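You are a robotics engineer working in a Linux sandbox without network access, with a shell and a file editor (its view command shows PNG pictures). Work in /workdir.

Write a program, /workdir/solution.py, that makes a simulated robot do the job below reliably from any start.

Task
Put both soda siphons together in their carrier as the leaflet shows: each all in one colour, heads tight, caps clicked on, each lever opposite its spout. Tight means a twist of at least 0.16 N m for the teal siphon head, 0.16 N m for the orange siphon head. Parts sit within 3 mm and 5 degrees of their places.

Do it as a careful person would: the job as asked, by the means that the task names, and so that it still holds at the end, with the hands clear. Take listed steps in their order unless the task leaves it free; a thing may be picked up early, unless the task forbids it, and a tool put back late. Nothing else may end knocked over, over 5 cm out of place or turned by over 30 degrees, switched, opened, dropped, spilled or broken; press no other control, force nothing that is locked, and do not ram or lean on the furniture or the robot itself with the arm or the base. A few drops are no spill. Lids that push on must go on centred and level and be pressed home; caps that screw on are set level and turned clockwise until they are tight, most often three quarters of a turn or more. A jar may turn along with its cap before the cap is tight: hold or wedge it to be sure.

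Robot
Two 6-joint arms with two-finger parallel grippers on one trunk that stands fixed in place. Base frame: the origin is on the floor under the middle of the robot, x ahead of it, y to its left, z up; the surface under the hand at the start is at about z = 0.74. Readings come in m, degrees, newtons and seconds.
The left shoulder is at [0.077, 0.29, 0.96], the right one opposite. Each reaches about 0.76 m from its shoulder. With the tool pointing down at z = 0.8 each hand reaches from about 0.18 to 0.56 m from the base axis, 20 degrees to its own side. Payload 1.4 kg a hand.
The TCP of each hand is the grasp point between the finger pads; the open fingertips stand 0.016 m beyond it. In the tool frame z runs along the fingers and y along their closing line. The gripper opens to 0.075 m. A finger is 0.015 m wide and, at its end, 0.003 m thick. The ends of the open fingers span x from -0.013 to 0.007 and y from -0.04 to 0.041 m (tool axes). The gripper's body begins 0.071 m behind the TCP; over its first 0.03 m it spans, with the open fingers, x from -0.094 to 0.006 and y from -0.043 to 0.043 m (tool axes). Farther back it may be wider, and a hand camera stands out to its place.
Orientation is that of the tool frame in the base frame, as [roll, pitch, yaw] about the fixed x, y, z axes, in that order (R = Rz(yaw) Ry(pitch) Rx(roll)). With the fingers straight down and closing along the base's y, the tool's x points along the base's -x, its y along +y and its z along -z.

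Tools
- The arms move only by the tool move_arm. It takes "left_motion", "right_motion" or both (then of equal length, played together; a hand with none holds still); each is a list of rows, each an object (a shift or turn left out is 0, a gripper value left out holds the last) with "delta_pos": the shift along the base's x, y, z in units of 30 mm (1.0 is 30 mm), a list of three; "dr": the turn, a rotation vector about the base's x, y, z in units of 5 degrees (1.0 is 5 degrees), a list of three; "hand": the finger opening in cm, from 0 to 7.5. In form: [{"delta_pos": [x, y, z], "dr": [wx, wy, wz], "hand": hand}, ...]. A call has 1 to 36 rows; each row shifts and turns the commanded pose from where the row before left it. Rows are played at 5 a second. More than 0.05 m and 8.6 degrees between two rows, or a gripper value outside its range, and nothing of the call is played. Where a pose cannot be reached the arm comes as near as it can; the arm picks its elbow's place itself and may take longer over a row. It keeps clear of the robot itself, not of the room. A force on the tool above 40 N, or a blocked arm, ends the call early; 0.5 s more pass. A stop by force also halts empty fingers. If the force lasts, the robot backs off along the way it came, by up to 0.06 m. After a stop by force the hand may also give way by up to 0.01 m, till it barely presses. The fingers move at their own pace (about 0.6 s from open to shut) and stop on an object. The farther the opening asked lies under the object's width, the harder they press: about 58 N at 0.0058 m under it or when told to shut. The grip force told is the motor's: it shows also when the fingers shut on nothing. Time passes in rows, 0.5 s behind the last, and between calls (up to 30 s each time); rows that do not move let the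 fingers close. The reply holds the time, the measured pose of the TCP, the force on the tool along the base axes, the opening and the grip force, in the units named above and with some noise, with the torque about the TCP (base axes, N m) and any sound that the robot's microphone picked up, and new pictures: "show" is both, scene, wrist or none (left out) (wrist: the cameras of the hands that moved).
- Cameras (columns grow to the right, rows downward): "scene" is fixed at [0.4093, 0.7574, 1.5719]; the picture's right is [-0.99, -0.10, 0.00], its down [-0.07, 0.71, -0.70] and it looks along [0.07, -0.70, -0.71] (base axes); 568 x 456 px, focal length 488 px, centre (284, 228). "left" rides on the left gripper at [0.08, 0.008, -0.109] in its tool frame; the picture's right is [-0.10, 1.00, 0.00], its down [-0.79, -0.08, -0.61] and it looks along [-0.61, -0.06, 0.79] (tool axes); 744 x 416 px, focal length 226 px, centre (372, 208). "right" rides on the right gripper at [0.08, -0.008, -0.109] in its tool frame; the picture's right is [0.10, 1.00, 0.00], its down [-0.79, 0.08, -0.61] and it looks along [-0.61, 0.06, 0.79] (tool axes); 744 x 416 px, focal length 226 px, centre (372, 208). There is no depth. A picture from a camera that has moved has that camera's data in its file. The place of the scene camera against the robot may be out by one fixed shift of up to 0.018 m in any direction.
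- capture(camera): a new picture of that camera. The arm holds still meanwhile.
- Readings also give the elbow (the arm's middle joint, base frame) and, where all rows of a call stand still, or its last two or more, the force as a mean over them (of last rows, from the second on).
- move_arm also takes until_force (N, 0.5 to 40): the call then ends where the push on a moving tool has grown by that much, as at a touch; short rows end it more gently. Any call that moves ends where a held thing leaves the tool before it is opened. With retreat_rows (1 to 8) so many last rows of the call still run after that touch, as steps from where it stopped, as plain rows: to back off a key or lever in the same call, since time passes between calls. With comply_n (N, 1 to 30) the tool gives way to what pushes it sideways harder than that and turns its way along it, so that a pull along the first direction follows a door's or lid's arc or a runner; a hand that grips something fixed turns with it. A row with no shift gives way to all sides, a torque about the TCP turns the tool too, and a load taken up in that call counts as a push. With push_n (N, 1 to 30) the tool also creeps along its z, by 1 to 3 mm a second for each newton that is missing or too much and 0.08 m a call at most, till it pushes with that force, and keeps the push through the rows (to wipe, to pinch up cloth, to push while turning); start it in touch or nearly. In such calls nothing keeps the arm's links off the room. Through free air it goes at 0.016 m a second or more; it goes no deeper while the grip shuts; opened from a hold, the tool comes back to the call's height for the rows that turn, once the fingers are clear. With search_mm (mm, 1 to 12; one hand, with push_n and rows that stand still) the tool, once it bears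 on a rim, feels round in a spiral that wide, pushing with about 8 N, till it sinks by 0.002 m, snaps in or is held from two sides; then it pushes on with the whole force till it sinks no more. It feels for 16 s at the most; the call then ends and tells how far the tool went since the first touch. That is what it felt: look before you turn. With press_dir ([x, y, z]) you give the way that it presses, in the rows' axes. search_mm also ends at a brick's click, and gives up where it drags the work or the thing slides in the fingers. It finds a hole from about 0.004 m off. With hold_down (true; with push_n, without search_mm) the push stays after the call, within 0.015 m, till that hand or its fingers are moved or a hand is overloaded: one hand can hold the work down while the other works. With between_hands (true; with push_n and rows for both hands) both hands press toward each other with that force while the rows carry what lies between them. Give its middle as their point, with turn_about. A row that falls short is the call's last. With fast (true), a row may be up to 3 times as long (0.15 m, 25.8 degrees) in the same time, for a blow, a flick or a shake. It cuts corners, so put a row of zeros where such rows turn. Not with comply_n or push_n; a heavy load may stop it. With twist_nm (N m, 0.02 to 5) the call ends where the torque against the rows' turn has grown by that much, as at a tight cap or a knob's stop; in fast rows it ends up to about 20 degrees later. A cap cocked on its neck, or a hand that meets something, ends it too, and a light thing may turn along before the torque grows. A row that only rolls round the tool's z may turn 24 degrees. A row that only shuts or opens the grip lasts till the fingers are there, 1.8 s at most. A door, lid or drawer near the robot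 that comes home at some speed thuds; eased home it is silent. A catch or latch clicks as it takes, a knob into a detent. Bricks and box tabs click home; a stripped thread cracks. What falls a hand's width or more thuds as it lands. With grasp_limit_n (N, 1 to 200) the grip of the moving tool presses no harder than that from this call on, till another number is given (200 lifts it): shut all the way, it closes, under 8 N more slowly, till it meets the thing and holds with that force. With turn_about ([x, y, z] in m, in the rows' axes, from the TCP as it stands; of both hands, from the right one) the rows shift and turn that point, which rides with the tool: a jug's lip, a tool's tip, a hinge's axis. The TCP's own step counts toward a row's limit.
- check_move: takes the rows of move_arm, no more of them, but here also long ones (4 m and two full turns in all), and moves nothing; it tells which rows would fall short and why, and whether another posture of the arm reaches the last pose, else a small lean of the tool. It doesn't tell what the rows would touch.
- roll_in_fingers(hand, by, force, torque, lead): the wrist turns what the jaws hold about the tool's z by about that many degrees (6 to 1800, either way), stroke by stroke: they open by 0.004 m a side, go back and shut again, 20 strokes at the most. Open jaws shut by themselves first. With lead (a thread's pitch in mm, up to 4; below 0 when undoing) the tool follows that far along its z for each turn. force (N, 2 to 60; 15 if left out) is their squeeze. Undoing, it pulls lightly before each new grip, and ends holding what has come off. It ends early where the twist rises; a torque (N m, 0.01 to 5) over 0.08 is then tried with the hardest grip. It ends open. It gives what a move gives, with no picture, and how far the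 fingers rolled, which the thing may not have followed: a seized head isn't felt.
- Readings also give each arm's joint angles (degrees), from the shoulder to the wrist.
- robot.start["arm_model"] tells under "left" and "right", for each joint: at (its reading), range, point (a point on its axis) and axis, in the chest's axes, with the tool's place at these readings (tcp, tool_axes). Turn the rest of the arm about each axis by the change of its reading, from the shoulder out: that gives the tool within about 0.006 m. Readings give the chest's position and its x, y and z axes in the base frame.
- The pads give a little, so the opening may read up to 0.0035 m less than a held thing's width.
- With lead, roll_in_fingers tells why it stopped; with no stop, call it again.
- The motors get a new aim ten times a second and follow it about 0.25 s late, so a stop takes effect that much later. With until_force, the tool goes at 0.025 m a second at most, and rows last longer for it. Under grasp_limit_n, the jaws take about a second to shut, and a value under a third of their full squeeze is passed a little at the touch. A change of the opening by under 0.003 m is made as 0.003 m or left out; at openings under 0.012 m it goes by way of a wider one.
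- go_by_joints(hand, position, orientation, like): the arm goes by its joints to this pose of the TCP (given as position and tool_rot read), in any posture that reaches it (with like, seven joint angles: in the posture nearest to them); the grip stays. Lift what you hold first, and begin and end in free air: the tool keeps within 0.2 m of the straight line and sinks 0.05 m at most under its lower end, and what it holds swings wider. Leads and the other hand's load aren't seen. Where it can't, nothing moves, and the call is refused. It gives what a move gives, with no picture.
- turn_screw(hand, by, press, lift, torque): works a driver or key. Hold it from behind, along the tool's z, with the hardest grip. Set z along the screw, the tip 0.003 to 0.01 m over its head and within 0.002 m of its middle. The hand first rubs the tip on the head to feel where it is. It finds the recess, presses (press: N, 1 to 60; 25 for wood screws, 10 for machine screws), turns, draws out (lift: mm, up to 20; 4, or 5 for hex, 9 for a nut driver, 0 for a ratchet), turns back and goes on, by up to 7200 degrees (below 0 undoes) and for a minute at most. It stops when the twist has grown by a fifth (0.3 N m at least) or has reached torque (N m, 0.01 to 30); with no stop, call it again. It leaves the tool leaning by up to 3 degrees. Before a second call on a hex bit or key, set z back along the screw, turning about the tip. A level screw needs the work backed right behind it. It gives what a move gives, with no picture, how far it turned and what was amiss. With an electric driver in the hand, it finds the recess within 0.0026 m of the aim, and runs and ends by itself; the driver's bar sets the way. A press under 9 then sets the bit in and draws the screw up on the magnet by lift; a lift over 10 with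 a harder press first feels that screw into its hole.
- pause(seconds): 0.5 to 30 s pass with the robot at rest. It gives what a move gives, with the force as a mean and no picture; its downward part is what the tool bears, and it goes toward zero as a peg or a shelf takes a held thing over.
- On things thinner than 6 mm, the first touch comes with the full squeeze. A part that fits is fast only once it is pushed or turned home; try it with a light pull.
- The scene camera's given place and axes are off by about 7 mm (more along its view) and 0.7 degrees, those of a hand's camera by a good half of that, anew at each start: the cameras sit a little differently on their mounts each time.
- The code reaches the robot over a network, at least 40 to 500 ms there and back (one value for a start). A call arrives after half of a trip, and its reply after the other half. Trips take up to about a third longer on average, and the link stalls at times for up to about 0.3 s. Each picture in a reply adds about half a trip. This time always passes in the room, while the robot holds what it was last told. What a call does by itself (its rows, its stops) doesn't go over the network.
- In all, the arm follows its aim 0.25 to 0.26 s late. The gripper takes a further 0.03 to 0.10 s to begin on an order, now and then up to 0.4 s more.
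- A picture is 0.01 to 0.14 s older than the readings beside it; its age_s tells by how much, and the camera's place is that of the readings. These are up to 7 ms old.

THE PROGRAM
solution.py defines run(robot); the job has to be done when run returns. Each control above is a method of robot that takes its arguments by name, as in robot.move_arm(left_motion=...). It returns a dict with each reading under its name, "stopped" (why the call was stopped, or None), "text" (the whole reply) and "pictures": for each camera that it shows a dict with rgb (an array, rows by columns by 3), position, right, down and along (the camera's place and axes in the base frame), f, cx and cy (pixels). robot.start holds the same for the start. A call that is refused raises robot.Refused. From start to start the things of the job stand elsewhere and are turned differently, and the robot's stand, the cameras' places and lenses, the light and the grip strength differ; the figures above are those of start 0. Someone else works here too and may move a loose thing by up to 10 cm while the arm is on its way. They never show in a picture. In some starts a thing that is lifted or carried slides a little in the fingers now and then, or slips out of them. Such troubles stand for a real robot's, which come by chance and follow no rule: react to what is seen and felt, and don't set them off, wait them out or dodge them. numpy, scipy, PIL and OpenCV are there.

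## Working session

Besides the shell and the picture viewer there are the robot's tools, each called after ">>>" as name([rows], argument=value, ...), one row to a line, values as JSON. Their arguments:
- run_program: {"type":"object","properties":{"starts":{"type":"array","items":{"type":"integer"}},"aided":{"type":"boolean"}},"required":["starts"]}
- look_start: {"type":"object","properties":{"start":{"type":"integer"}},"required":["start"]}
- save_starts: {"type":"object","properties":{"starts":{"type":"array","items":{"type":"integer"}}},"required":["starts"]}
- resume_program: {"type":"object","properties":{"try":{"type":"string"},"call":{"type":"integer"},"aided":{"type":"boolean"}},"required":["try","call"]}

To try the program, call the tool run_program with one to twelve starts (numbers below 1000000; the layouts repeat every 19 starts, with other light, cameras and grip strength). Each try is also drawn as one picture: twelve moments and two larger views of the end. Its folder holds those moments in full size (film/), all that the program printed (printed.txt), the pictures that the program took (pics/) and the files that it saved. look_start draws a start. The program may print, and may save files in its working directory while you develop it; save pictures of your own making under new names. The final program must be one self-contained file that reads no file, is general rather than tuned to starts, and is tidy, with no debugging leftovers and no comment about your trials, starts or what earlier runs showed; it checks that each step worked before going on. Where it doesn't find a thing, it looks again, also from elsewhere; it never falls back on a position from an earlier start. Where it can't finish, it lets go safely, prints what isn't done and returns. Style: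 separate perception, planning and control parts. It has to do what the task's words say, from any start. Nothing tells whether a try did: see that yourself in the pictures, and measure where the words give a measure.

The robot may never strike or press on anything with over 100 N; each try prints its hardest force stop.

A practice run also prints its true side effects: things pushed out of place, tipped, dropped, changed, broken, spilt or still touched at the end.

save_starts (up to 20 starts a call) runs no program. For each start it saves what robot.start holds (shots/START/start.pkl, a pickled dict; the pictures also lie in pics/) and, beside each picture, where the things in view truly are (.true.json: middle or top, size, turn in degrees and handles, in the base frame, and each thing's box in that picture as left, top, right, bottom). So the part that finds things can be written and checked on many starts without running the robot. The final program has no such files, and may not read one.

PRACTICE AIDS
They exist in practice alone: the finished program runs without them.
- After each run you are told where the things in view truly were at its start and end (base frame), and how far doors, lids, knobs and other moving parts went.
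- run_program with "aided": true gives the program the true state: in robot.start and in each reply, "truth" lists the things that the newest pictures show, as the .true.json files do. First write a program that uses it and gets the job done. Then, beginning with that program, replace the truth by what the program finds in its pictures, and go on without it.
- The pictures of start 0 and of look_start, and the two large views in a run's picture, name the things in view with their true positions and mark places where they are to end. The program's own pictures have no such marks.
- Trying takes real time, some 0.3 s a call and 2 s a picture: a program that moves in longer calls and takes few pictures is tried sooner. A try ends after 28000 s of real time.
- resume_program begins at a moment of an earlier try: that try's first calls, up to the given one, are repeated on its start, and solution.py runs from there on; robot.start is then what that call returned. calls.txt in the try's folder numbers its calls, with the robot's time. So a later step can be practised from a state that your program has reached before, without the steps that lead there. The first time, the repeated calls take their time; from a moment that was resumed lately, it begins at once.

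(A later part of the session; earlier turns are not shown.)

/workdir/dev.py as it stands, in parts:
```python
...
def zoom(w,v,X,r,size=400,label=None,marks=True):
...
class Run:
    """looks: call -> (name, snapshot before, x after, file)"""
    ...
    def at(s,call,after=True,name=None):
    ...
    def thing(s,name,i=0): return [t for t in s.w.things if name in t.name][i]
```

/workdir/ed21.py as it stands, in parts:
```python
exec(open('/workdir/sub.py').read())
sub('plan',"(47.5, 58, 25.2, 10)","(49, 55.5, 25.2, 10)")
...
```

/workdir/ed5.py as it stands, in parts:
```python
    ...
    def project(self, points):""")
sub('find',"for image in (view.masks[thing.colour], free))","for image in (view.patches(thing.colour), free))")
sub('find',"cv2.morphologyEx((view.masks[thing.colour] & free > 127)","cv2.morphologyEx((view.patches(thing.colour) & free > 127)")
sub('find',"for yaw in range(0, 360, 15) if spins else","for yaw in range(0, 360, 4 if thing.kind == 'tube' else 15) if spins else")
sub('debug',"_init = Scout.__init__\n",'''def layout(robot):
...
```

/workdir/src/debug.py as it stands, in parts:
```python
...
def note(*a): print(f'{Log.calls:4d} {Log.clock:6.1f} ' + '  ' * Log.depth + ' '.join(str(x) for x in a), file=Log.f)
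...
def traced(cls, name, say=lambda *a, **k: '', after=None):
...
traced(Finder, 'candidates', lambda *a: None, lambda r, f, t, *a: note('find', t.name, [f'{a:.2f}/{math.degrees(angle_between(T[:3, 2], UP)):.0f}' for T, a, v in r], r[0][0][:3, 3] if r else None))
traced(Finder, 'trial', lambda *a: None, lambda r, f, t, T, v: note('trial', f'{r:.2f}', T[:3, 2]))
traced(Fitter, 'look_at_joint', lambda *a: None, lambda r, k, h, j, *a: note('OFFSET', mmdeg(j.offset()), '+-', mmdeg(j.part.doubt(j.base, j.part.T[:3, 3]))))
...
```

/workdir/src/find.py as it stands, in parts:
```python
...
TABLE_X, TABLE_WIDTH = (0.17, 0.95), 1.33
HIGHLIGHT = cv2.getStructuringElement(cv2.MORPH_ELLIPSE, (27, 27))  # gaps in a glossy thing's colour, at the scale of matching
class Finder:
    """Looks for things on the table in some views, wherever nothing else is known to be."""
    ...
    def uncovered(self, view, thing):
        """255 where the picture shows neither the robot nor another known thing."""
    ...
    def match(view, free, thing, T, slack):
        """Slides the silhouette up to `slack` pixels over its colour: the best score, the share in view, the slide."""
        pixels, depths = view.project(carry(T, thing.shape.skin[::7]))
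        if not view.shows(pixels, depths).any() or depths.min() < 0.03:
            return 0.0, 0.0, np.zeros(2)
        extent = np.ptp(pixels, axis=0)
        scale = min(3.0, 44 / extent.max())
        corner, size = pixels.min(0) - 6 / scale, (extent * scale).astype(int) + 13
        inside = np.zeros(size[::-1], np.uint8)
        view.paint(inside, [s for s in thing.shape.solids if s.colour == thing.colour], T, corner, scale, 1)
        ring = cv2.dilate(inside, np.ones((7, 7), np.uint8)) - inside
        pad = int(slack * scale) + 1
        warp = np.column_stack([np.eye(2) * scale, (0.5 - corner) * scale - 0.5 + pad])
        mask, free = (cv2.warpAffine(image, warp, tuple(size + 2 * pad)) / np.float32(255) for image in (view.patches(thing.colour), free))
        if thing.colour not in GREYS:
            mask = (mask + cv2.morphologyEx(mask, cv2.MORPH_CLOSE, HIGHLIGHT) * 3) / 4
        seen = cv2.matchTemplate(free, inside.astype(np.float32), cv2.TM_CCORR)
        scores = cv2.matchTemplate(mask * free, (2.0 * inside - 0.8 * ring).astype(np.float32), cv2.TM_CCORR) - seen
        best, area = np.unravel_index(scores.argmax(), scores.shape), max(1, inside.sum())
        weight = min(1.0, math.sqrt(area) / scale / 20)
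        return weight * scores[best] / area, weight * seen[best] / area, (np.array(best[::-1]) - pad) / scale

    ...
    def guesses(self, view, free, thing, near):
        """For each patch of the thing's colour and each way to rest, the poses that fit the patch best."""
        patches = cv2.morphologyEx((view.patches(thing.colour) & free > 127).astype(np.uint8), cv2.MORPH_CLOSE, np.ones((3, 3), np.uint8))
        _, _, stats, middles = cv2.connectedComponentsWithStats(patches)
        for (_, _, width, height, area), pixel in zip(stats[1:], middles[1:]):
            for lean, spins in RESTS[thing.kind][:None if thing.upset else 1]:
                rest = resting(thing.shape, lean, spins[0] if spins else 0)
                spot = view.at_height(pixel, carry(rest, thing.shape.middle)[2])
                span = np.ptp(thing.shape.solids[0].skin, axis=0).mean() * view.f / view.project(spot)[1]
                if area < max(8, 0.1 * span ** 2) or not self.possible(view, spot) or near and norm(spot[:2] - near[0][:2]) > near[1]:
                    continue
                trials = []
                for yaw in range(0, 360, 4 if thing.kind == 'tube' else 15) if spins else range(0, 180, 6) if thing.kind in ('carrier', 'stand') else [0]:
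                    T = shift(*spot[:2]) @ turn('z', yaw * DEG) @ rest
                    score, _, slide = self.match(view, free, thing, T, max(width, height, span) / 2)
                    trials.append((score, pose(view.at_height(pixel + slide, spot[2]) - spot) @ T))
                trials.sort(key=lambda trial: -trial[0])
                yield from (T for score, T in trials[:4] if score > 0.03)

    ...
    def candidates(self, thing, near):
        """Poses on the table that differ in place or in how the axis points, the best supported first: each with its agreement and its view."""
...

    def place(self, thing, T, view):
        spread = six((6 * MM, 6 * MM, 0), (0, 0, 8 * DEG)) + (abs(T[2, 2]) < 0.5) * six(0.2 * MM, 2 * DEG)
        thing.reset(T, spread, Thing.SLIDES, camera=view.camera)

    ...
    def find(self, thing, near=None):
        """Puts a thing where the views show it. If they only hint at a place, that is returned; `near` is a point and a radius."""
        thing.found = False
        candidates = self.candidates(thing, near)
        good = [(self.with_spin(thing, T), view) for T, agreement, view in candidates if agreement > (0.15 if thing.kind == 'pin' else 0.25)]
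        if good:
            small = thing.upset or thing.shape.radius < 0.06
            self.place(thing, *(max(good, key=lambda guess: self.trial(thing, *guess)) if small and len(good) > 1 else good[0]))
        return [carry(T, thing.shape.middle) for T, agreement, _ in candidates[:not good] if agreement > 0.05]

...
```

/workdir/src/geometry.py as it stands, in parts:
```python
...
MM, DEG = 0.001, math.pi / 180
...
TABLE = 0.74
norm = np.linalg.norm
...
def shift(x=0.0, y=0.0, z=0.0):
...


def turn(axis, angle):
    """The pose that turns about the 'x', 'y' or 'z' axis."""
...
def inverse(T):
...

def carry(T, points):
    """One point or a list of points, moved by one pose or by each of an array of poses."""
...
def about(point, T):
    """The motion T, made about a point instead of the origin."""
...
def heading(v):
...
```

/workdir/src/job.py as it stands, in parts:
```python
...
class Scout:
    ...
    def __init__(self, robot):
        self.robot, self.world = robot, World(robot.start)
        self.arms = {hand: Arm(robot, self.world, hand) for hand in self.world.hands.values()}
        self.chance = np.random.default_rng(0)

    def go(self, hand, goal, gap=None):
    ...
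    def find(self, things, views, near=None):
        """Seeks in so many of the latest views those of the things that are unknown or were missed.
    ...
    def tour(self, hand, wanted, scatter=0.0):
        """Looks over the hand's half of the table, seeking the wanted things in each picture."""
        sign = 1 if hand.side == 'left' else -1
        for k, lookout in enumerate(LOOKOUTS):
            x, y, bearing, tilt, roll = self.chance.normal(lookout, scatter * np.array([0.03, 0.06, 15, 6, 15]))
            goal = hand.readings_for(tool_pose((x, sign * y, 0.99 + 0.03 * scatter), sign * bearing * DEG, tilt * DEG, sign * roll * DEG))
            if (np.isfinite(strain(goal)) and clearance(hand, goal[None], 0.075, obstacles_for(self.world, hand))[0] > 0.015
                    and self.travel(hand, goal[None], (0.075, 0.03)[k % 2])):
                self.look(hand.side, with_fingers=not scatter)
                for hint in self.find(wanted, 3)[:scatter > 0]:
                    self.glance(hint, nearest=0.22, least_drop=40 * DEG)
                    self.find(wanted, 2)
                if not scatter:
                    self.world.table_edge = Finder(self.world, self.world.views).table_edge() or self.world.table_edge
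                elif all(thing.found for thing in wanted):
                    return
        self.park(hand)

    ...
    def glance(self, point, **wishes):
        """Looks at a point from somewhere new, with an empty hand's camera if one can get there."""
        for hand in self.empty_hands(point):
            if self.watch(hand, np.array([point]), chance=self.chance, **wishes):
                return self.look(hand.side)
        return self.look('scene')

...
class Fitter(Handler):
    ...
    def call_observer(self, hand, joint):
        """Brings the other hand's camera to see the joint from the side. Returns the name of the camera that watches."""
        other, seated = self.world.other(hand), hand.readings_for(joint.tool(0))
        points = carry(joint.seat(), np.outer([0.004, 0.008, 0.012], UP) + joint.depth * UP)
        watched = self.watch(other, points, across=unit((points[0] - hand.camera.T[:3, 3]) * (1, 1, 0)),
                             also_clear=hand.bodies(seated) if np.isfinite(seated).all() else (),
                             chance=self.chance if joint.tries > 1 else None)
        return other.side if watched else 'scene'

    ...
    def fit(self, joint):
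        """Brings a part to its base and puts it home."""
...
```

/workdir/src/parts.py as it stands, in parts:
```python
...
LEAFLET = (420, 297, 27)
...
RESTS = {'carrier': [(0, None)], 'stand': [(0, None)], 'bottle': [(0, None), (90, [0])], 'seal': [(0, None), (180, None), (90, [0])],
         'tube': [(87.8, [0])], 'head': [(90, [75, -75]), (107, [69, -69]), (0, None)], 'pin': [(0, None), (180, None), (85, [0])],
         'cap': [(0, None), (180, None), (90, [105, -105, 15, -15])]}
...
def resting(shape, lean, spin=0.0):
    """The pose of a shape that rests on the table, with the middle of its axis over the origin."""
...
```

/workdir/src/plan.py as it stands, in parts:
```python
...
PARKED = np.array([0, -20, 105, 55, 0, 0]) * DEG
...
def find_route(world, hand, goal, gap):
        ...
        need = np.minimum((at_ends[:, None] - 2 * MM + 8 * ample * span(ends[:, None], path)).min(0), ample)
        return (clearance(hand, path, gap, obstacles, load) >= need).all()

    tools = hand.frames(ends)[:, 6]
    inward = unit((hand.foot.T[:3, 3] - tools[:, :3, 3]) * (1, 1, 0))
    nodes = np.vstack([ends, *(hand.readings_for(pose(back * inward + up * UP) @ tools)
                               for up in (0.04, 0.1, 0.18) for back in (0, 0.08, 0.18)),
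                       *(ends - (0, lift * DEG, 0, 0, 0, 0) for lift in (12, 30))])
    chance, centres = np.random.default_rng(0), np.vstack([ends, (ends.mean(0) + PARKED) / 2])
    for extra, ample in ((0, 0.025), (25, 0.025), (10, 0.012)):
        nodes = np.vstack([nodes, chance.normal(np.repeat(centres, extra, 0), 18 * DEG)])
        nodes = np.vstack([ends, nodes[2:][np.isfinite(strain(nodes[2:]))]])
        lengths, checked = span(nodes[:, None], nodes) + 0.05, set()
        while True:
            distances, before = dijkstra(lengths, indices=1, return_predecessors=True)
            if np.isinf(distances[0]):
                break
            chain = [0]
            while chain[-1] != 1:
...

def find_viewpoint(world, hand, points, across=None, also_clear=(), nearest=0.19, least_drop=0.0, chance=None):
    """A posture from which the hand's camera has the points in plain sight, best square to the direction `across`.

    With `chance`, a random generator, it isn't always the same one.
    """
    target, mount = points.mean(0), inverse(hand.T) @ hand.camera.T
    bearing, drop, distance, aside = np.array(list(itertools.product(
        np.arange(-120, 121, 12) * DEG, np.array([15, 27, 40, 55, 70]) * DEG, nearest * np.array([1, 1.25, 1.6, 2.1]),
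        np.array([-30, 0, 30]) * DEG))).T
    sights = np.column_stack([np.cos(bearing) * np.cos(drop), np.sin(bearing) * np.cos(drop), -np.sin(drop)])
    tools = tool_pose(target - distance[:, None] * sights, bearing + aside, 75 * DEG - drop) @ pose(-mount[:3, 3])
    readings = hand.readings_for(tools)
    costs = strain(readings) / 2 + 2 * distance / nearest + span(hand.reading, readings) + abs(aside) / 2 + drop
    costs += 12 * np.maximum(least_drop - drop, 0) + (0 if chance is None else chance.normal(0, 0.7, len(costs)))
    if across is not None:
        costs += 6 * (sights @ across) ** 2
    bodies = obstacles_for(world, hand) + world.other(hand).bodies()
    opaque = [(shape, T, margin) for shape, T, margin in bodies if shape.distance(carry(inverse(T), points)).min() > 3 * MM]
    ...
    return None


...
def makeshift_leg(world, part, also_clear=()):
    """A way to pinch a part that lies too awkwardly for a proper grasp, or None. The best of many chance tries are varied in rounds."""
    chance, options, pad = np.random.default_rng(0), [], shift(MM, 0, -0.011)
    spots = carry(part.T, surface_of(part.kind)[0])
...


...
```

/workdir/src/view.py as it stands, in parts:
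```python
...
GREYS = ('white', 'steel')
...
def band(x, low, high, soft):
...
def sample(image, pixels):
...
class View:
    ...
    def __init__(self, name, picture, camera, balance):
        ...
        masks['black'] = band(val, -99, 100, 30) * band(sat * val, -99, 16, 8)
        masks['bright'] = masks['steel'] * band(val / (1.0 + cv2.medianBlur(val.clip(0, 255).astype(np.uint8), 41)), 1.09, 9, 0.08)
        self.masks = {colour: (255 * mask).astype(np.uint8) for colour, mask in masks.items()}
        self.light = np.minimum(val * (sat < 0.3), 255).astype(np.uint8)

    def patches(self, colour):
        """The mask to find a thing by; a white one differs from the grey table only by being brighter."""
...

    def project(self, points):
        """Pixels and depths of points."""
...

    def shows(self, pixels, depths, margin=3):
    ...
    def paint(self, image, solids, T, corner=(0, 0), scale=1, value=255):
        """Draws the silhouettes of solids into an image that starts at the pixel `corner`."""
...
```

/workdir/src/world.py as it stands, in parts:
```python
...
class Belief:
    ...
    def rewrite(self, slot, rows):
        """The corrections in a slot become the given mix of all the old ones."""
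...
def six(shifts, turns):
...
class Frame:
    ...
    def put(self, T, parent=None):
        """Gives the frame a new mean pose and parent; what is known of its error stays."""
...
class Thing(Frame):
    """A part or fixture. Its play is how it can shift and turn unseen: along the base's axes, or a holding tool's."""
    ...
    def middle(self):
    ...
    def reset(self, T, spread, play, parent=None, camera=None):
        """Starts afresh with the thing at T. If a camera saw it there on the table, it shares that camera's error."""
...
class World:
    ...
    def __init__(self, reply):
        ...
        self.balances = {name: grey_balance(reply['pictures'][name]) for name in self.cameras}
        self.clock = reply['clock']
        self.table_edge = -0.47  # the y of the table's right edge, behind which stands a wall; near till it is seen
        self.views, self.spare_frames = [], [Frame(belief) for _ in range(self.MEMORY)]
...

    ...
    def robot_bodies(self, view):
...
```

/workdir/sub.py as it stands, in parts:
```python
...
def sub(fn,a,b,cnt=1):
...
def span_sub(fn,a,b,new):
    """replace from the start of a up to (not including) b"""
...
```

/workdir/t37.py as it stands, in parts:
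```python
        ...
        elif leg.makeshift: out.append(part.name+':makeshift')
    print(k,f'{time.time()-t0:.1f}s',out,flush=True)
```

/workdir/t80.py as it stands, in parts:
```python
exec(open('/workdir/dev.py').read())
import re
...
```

View /workdir/v/a.png

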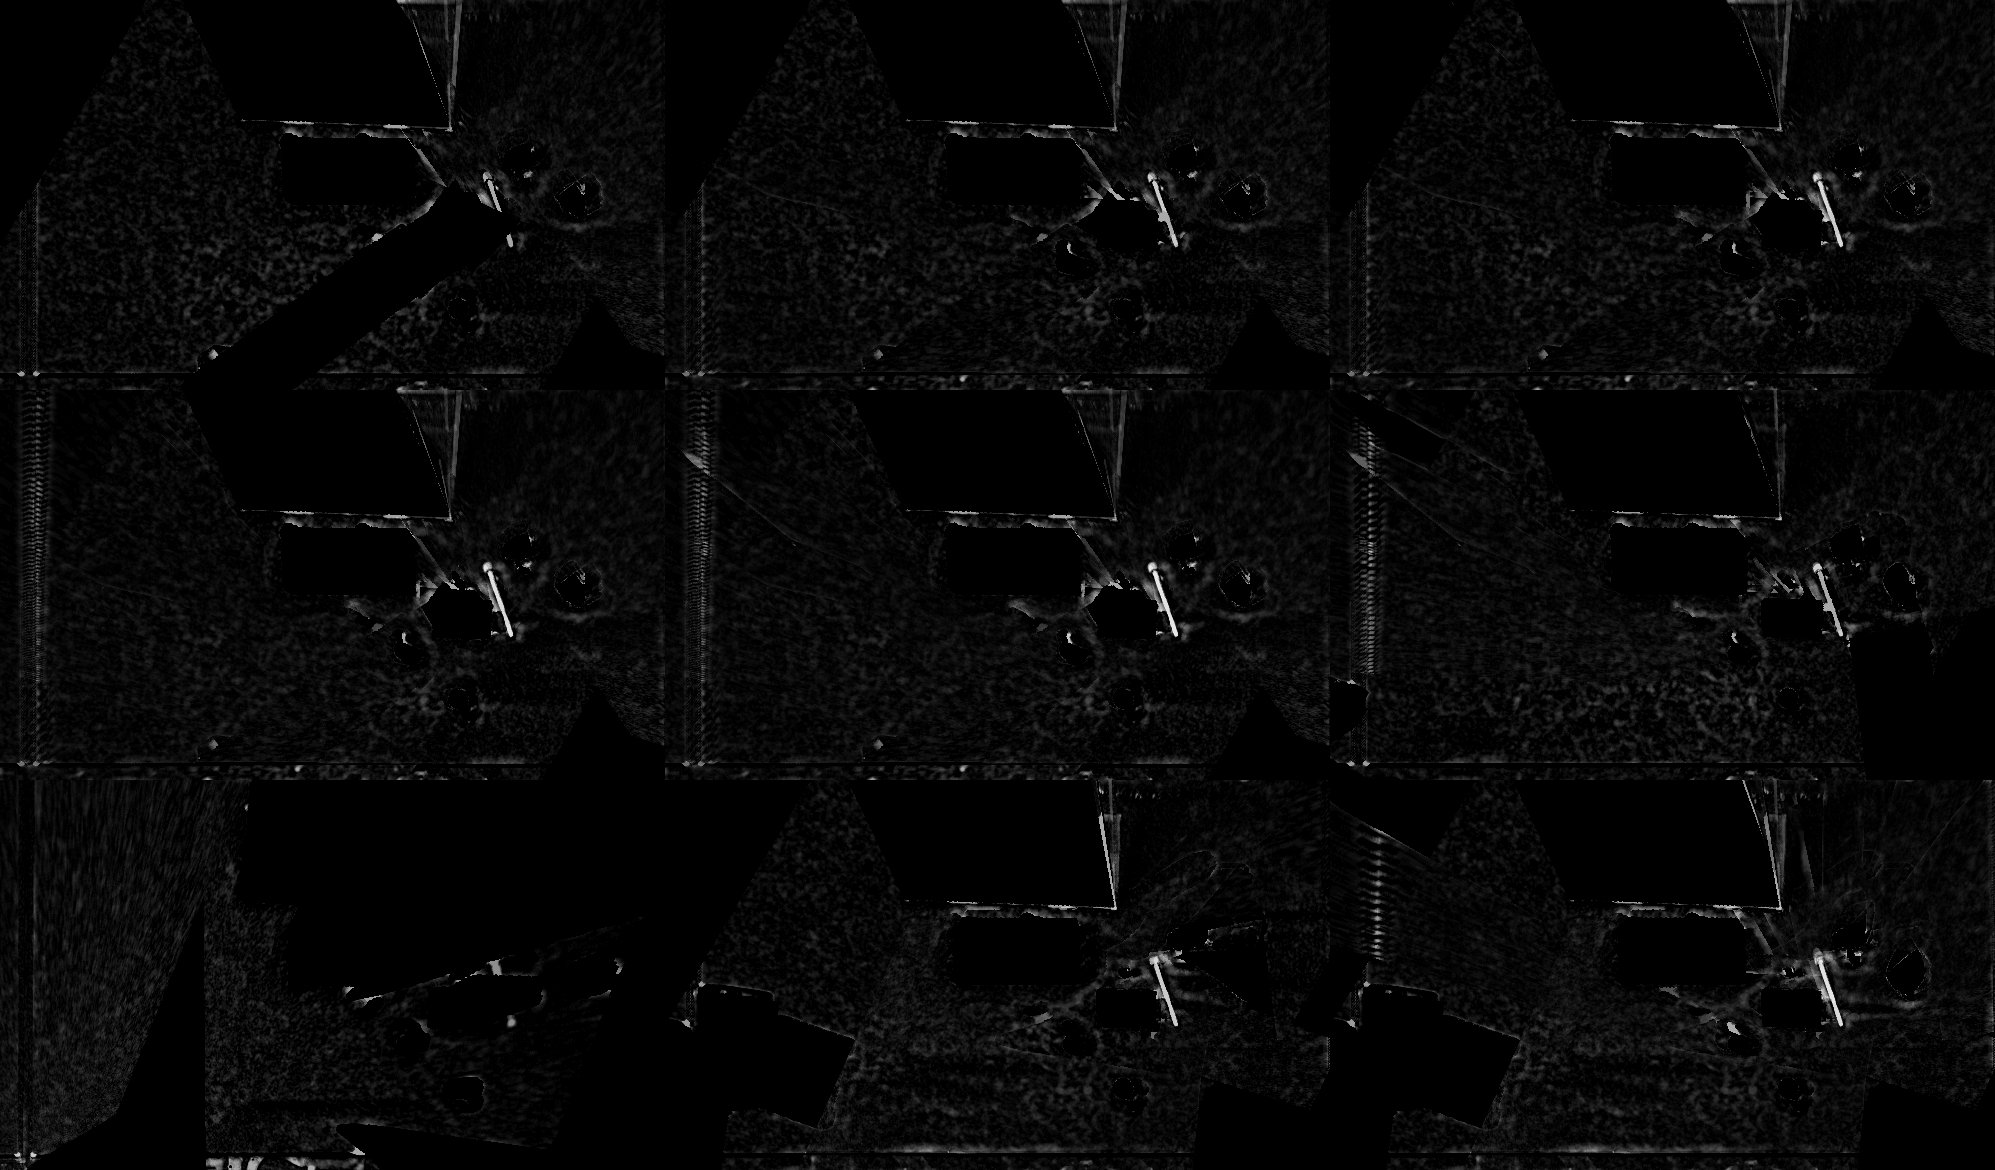

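```bash
cd /workdir && cat sub.py && cat > ed22.py <<'E'
exec(open('/workdir/sub.py').read())
sub('view', """        masks['bright'] = masks['steel'] * band(val / (1.0 + cv2.medianBlur(val.clip(0, 255).astype(np.uint8), 41)), 1.09, 9, 0.08)
""", "")
span_sub('view', "    def patches(self, colour):", "    def project(self, points):", "")
sub('find', """(view.patches(thing.colour), free))
        if thing.colour not in GREYS:
            mask = (mask + cv2.morphologyEx(mask, cv2.MORPH_CLOSE, HIGHLIGHT) * 3) / 4
""", """(view.masks[thing.colour], free))
        mask = (mask + cv2.morphologyEx(mask, cv2.MORPH_CLOSE, HIGHLIGHT) * 3) / 4
""")
sub('find', "(view.patches(thing.colour) & free > 127)", "(view.masks[thing.colour] & free > 127)")
sub('find', "for yaw in range(0, 360, 4 if thing.kind == 'tube' else 15) if spins", "for yaw in range(0, 360, 15) if spins")
sub('find', """    def place(self, thing, T, view):
        spread = six((6 * MM, 6 * MM, 0), (0, 0, 8 * DEG))""", '''    def streaks(self, tube, near):
        """The same for a lying tube. It has the table's colour, but shows as a light streak where the views are laid flat on the table."""
        cell, leaflet, total, weights = 2 * MM, self.world.leaflet, 0, 0.5
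        grid = np.stack(np.broadcast_arrays(np.arange(*TABLE_X, cell)[:, None], self.world.table_edge + np.arange(0, TABLE_WIDTH, cell),
                                            TABLE + 6 * MM), -1)
        for view in self.views:
            free, (pixels, depths) = self.uncovered(view, tube), view.project(grid)
            view.paint(free, leaflet.shape.solids, leaflet.T, value=0)
            seen = view.shows(pixels, depths) * (sample(free, pixels) > 127) * np.minimum(cell * view.f / np.maximum(depths, 0.02), 1)
            lighter = cv2.morphologyEx(sample(view.light, pixels), cv2.MORPH_TOPHAT, cv2.getStructuringElement(cv2.MORPH_ELLIPSE, (11, 11)))
            total, weights = total + seen * np.minimum(lighter / 20, 1), weights + seen
        behind, aside, _ = np.moveaxis(carry(inverse(leaflet.T), grid), -1, 0)
        allowed = (behind < -0.02) | (abs(aside) > LEAFLET[1] * MM)
        if near:
            allowed &= norm((grid - near[0])[..., :2], axis=2) < near[1] + tube.shape.radius
        offsets, best = (np.indices((75, 75)) - 37) * cell, []
        for yaw in np.arange(0, 180, 3) * DEG:
            lengthwise, across = abs(np.tensordot(turn('z', -yaw)[:2, :2], offsets, 1))
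            core, flanks = ((lengthwise < tube.shape.middle[2]) & (abs(across - middle) < 3 * MM) for middle in (0, 13 * MM))
            scores = cv2.filter2D(total / weights, -1, core / core.sum() - flanks / flanks.sum()) * allowed
            best.append((scores.max(), yaw, *grid.reshape(-1, 3)[scores.argmax(), :2]))
        score, yaw, x, y = max(best)
        rest = resting(tube.shape, RESTS['tube'][0][0])
        return [(shift(x, y) @ turn('z', yaw + flip) @ rest, score - 0.15, self.views[-1]) for flip in (0, math.pi)]

    def place(self, thing, T, view):
        spread = six((6 * MM, 6 * MM, 0), (0, 0, (2 if thing.kind == 'tube' else 8) * DEG))''')
sub('find', "        candidates = self.candidates(thing, near)\n", "        candidates = (self.streaks if thing.kind == 'tube' else self.candidates)(thing, near)\n")
sub('debug', "traced(Finder, 'trial',", """traced(Finder, 'streaks', lambda *a: None, lambda r, f, t, *a: note('streaks', f'{r[0][1]:.2f}', carry(r[0][0], t.shape.middle)))
traced(Finder, 'trial',""")
E
python3 ed22.py && cat > t83.py <<'E'
exec(open('/workdir/dev.py').read())
r=Run(sys.argv[1]);w=r.w;ims=[]
_t=Finder.trial
def tr(f,t,T,v):
    s=_t(f,t,T,v);print(f'   trial {s:.3f} axis',T[:3,2]);return s
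Finder.trial=tr
for last,n in [map(int,a.split(':')) for a in sys.argv[2:]]:
    calls=[l[0] for l in r.looks if l[0]<=last][-n:];V=[]
    for c in calls:
        v=r.at(c);v.T=v.camera.T;v.robot_bodies=w.robot_bodies(v);v.robot_cover=np.zeros(v.size[::-1],np.uint8)
        for shape,T,_ in v.robot_bodies: v.paint(v.robot_cover,shape.solids,T)
        V.append(v)
    for v,f in zip(V,w.spare_frames):
        f.put(v.T);w.belief.rewrite(f.slot,np.zeros((6,len(w.belief.x))));w.belief.P[f.slot,f.slot]=np.diag(six(MM,0.15*DEG)**2);v.camera=f
    tube=next((t for t in w.tubes if not t.found or t.parent is None),w.tubes[0]);t0=time.time();tube.found=False
    F=Finder(w,V);print(last,n,'score',round(F.streaks(tube,None)[0][1],2));h=F.find(tube)
    if tube.found:
        for v in V: s=w.fit(v,[tube]).get(tube)
        print('   found',np.round(tube.middle,4)*1000,'axis',tube.T[:3,2],f'heading {heading(tube.T[:2,2])/DEG:.1f}',s and (s.length,s.coloured,s.edged),f'{time.time()-t0:.1f}s')
        ims.append(zoom(w,V[-1],tube.middle,0.1,400,str(last)))
    else: print('   hints',h)
if ims: grid(ims,4)
E
python3 t83.py 029_start47 209:3 211:4 213:5 215:6 217:7 221:3 237:3 256:3 260:5 170:3 120:3 26:5
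```

```text
import os
os.chdir('/workdir')
def sub(fn,a,b,cnt=1):
    fn=fn if '/' in fn else f'src/{fn}.py'
    s=open(fn).read()
    assert a in s,(fn,a)
    open(fn,'w').write(s.replace(a,b,cnt))
def span_sub(fn,a,b,new):
    """replace from the start of a up to (not including) b"""
    fn=fn if '/' in fn else f'src/{fn}.py'
    s=open(fn).read();i=s.index(a);j=len(s) if b is None else s.index(b,i+1)
    open(fn,'w').write(s[:i]+new+s[j:])
209 3 score 0.2
   hints [array([ 0.52, -0.23,  0.75])]
211 4 score 0.44
   trial 0.618 axis [0.95 0.31 0.04]
   trial 0.484 axis [-0.95 -0.31  0.04]
   found [ 524.8 -229.4  746.7] axis [0.95 0.27 0.15] heading 16.1 (np.float64(201.0), np.float64(1.0), np.float64(0.5970149253731343)) 2.8s
213 5 score 0.48
   trial 0.650 axis [0.93 0.36 0.04]
   trial 0.437 axis [-0.93 -0.36  0.04]
   found [ 529.7 -227.1  746.7] axis [ 0.93  0.35 -0.06] heading 20.6 (np.float64(178.5), np.float64(1.0), np.float64(0.4957983193277311)) 3.0s
215 6 score 0.52
   trial 0.652 axis [0.93 0.36 0.04]
   trial 0.401 axis [-0.93 -0.36  0.04]
   found [ 528.7 -227.5  746.7] axis [ 0.94  0.34 -0.04] heading 20.1 (np.float64(150.0), np.float64(1.0), np.float64(0.74)) 3.1s
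217 7 score 0.54
   trial 0.641 axis [0.93 0.36 0.04]
   trial 0.456 axis [-0.93 -0.36  0.04]
   found [ 527.9 -227.8  746.7] axis [ 0.94  0.34 -0.03] heading 20.0 (np.float64(195.0), np.float64(1.0), np.float64(0.7153846153846154)) 2.9s
221 3 score 0.4
   trial 0.677 axis [0.95 0.31 0.04]
   trial 0.492 axis [-0.95 -0.31  0.04]
   found [ 523.8 -229.5  746.7] axis [0.95 0.32 0.04] heading 18.7 None 2.4s
237 3 score 0.05
   hints [array([0.18, 0.31, 0.75])]
256 3 score 0.5
   trial 0.673 axis [0.95 0.31 0.04]
   trial 0.528 axis [-0.95 -0.31  0.04]
   found [ 525.3 -228.9  746.7] axis [0.94 0.33 0.04] heading 19.2 (np.float64(400.753832297946), np.float64(1.0), np.float64(0.9402173913043478)) 2.6s
260 5 score 0.48
   trial 0.700 axis [0.95 0.31 0.04]
   trial 0.534 axis [-0.95 -0.31  0.04]
   found [ 524.9 -229.4  746.7] axis [0.94 0.33 0.04] heading 19.2 (np.float64(275.6104102971989), np.float64(1.0), np.float64(0.8734939759036144)) 2.8s
170 3 score 0.57
   found [ 827.1 -219.4  746.7] axis [-0.79  0.61  0.07] heading 142.6 None 2.1s
120 3 score 0.1
   hints [array([0.79, 0.66, 0.75])]
26 5 score 0.39
   found [888.5 371.3 746.7] axis [0.92 0.39 0.04] heading 23.1 (np.float64(117.0), np.float64(1.0), np.float64(0.7692307692307693)) 2.6s
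```

View /workdir/v/a.png

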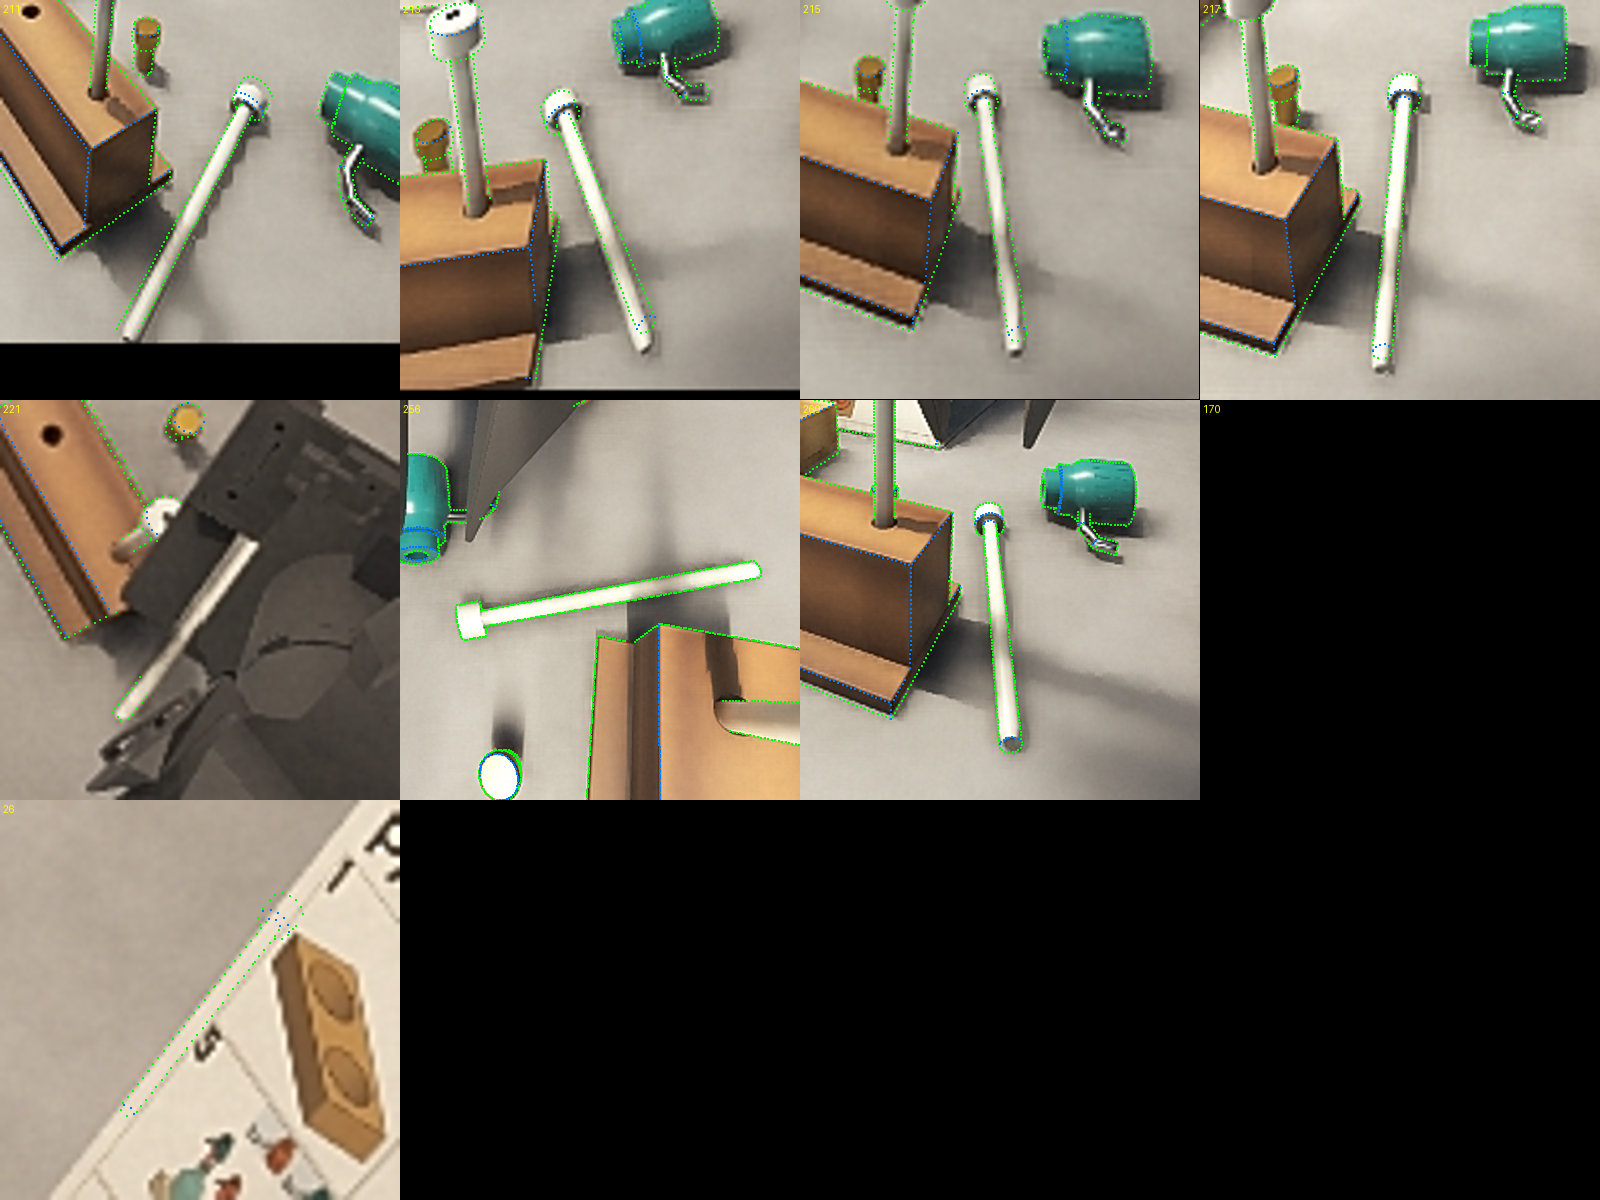

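```bash
cd /workdir && cat > ed23.py <<'E'
exec(open('/workdir/sub.py').read())
sub('find', "view.paint(free, leaflet.shape.solids, leaflet.T, value=0)", "view.paint(free, leaflet.shape.solids, about(leaflet.middle, np.diag([1.15, 1.15, 1.15, 1])) @ leaflet.T, value=0)")
span_sub('find', "        spread = six((6 * MM, 6 * MM, 0), (0, 0, (2 if", "        thing.reset(T, spread, Thing.SLIDES, camera", """        turns = (0.2 if thing.kind == 'tube' else 1) * np.array([2 * DEG, 8 * DEG])
        spread = six((6 * MM, 6 * MM, 0), (0, 0, turns[1])) + (abs(T[2, 2]) < 0.5) * six(0.2 * MM, turns[0])
""")
E
python3 ed23.py; grep -n "def about" -A4 src/geometry.py; python3 t83.py 029_start47 211:4 213:5 217:7 260:5 170:3 120:3 26:5 ; for r in 029_start39 029_start45 029_start56; do python3 t83.py $r 26:5 100:3 170:4 230:3 300:4 | cut -c1-100; done
```

```text
89:def about(point, T):
90-    """The motion T, made about a point instead of the origin."""
91-    return pose(point) @ T @ pose(-np.asarray(point))
92-
93-
211 4 score 0.44
   trial 0.620 axis [0.95 0.31 0.04]
   trial 0.470 axis [-0.95 -0.31  0.04]
   found [ 523.  -230.   746.7] axis [0.95 0.3  0.05] heading 17.6 (np.float64(193.5), np.float64(1.0), np.float64(0.6744186046511628)) 2.4s
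213 5 score 0.48
   trial 0.652 axis [0.93 0.36 0.04]
   trial 0.424 axis [-0.93 -0.36  0.04]
   found [ 536.5 -225.2  746.7] axis [0.91 0.42 0.04] heading 24.7 (np.float64(181.5), np.float64(1.0), np.float64(0.4214876033057851)) 1.7s
217 7 score 0.54
   trial 0.641 axis [0.93 0.36 0.04]
   trial 0.465 axis [-0.93 -0.36  0.04]
   found [ 536.8 -225.4  746.7] axis [0.91 0.42 0.04] heading 24.6 (np.float64(193.5), np.float64(1.0), np.float64(0.4418604651162791)) 2.6s
260 5 score 0.48
   trial 0.699 axis [0.95 0.31 0.04]
   trial 0.544 axis [-0.95 -0.31  0.04]
   found [ 524.8 -229.4  746.7] axis [0.94 0.33 0.04] heading 19.2 (np.float64(275.57922645173), np.float64(1.0), np.float64(0.8734939759036144)) 2.9s
170 3 score 0.33
   found [ 509.  -369.2  746.7] axis [-0.07  1.    0.04] heading 94.2 None 2.3s
26 5 score 0.31
   found [ 646.4 -262.   746.7] axis [-0.19  0.98  0.04] heading 101.1 None 2.8s
100 3 score 0.48
   found [ 727.2 -353.8  746.7] axis [-0.46  0.89  0.04] heading 117.2 None 2.4s
170 4 score 0.24
   hints [array([ 0.77, -0.24,  0.75])]
230 3 score 0.05
   hints [array([0.19, 0.34, 0.75])]
300 4 score -0.08
   hints []
26 5 score 0.27
   found [ 493.8 -464.5  746.7] axis [-0.28  0.96  0.04] heading 106.4 (np.float64(37.5), np.float64
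100 3 score 0.23
   hints [array([0.53, 0.17, 0.75])]
170 4 score 0.41
   found [ 458.8 -688.2  746.7] axis [0.02 1.   0.04] heading 88.8 None 2.5s
230 3 score 0.23
   hints [array([ 0.42, -0.45,  0.75])]
300 4 score 0.15
   hints [array([ 0.29, -0.42,  0.75])]
26 5 score 0.36
   found [ 188.4 -455.5  746.7] axis [-0.    1.    0.04] heading 90.1 (np.float64(100.5), np.float64
100 3 score 0.06
   hints [array([ 0.84, -0.73,  0.75])]
170 4 score 0.27
   found [ 504.6 -470.   746.8] axis [-0.31  0.95  0.04] heading 108.4 None 2.2s
230 3 score 0.0
   hints []
300 4 score 0.36
   found [ 196.1 -480.2  746.7] axis [0.01 1.   0.04] heading 89.5 (np.float64(99.0), np.float64(0.0Traceback (most recent call last):
  File "/workdir/t83.py", line 20, in <module>
    ims.append(zoom(w,V[-1],tube.middle,0.1,400,str(last)))
               ~~~~^^^^^^^^^^^^^^^^^^^^^^^^^^^^^^^^^^^^^^^
  File "<string>", line 53, in zoom
  File "<string>", line 50, in show
  File "<string>", line 11, in draw
    raise ValueError(msg)
ValueError: Coordinate 'right' is less than 'left'
```

```bash
cd /workdir && cat > ed24.py <<'E'
exec(open('/workdir/sub.py').read())
sub('find', "self.world.leaflet, 0, 0.5\n", "self.world.leaflet, 0, 1\n")
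sub('find', "allowed = (behind < -0.02) | (abs(aside) > LEAFLET[1] * MM)", "allowed = (grid[..., 0] > TABLE_X[0] + 0.05) & ((behind < -0.02) | (abs(aside) > LEAFLET[1] * MM))")
sub('find', "score - 0.15, self.views[-1]", "score - 0.12, self.views[-1]")
sub('world', "        self.clock = reply['clock']\n", "        self.clock, self.chance = reply['clock'], np.random.default_rng(0)\n")
sub('plan', "    chance, centres = np.random.default_rng(0), np.vstack([ends, (ends.mean(0) + PARKED) / 2])\n", "    centres = np.vstack([ends, (ends.mean(0) + PARKED) / 2])\n")
sub('plan', "nodes = np.vstack([nodes, chance.normal(", "nodes = np.vstack([nodes, world.chance.normal(")
sub('plan', "chance, options, pad = np.random.default_rng(0), []", "chance, options, pad = world.chance, []")
sub('plan', "least_drop=0.0, chance=None):", "least_drop=0.0, varied=False):")
sub('plan', "    With `chance`, a random generator, it isn't always the same one.", "    If `varied`, it isn't always the same one.")
sub('plan', "(0 if chance is None else chance.normal(0, 0.7, len(costs)))", "varied * world.chance.normal(0, 0.7, len(costs))")
sub('job', "        self.chance = np.random.default_rng(0)\n", "")
sub('job', "self.chance.normal(lookout", "self.world.chance.normal(lookout")
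sub('job', "chance=self.chance, **wishes", "varied=True, **wishes")
sub('job', """else (),
                             chance=self.chance if joint.tries > 1 else None)""", "else (), varied=joint.tries > 1)")
E
python3 ed24.py; grep -n "chance" src/*.py | cut -c1-150; python3 t83.py 029_start47 211:4 213:5 217:7 260:5 2>&1 | grep -v trial | cut -c1-100;  grep -n "SETBACK\|STEP" runs/029_start44/log.txt | cut -c1-150 | tail -22; grep -n "SETBACK\|STEP" runs/029_start52/log.txt | cut -c1-150 | tail -12;  grep -n "SETBACK" runs/029_start49/log.txt | cut -c1-150 | head
```

```text
src/job.py:66:            x, y, bearing, tilt, roll = self.world.chance.normal(lookout, scatter * np.array([0.03, 0.06, 15, 6, 15]))
src/plan.py:93:        nodes = np.vstack([nodes, world.chance.normal(np.repeat(centres, extra, 0), 18 * DEG)])
src/plan.py:130:    costs += 12 * np.maximum(least_drop - drop, 0) + varied * world.chance.normal(0, 0.7, len(costs))
src/plan.py:291:    """A way to pinch a part that lies too awkwardly for a proper grasp, or None. The best of many chance tries are varied in rounds."
src/plan.py:292:    chance, options, pad = world.chance, [], shift(MM, 0, -0.011)
src/plan.py:296:        bearings, tilts, rolls = chance.uniform((-70, 0, -120), (70, 90, 120), (40000, 3)).T * DEG
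src/plan.py:297:        tools = tool_pose(chance.choice(spots, len(tilts)), heading(part.middle - hand.foot.T[:3, 3]) + bearings, tilts, rolls) @ pad
src/plan.py:308:            changes = chance.normal(0, six(1.5 * MM, 3 * DEG), (15, len(best), 6)) * np.linspace(0, 1.5, 15)[:, None, None]
src/world.py:308:        self.clock, self.chance = reply['clock'], np.random.default_rng(0)
211 4 score 0.36
   found [ 523.  -230.   746.7] axis [0.95 0.3  0.05] heading 17.6 (np.float64(193.5), np.float64(1.
213 5 score 0.43
   found [ 536.5 -225.2  746.7] axis [0.91 0.42 0.04] heading 24.7 (np.float64(181.5), np.float64(1.
217 7 score 0.51
   found [ 536.8 -225.4  746.7] axis [0.91 0.42 0.04] heading 24.6 (np.float64(193.5), np.float64(1.
260 5 score 0.44
   found [ 524.8 -229.4  746.7] axis [0.94 0.33 0.04] heading 19.2 (np.float64(275.57922645173), np.
524: 418  827.2 STEP fit orange head
585: 463  894.1 STEP tighten orange head
682: 565 1140.1 STEP face_front orange head
744: 617 1253.5 STEP fit brass pin
759: 629 1279.8 STEP fit brass pin
826: 726 1412.2 STEP fit brass pin
874: 786 1499.8 STEP fit teal cap
884: 791 1512.3     SETBACK the teal cap isn't where it was
885: 791 1512.3 STEP fit teal cap
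967: 907 1675.7 STEP align_lever teal cap
975: 910 1680.2 STEP fit orange cap
989: 925 1703.4     SETBACK stopped in row 2 (right hand): the force on the tool passed its limit at 40 N (the readings are from after the stop); the 
990: 925 1703.4 STEP fit orange cap
1006: 942 1730.0     SETBACK stopped in row 4 (right hand): the force on the tool passed its limit at 40 N (the readings are from after the stop); the
1007: 942 1730.0 STEP fit orange cap
1060:1015 1839.9     SETBACK the orange cap doesn't go in
1061:1015 1839.9 STEP fit orange cap
1085:1047 1880.2     SETBACK the orange cap doesn't go in
1086:1047 1880.2 STEP fit orange cap
1120:1069 1909.0 STEP align_lever orange cap
1138:1089 1942.2 STEP align_lever orange cap
1151:1094 1951.0 STEP leave
827: 668 1166.7 STEP fit brass pin
879: 710 1217.8 STEP fit teal cap
933: 759 1290.3 STEP align_lever teal cap
941: 762 1293.8 STEP fit orange cap
957: 774 1340.4       SETBACK stopped in row 1 (right hand): the held thing left the tool; the commanded pose is now the measured one
958: 774 1340.4 STEP fit orange cap
977: 784 1388.6       SETBACK the orange cap isn't where it was
978: 784 1388.6 STEP fit orange cap
1040: 838 1458.0 STEP fit teal cap
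1062: 845 1472.0 STEP align_lever teal cap
1070: 848 1475.5 STEP align_lever orange cap
1083: 853 1483.0 STEP leave
944: 757 1328.7     SETBACK stopped in row 1 (right hand): the held thing left the tool; the commanded pose is now the measured one
```

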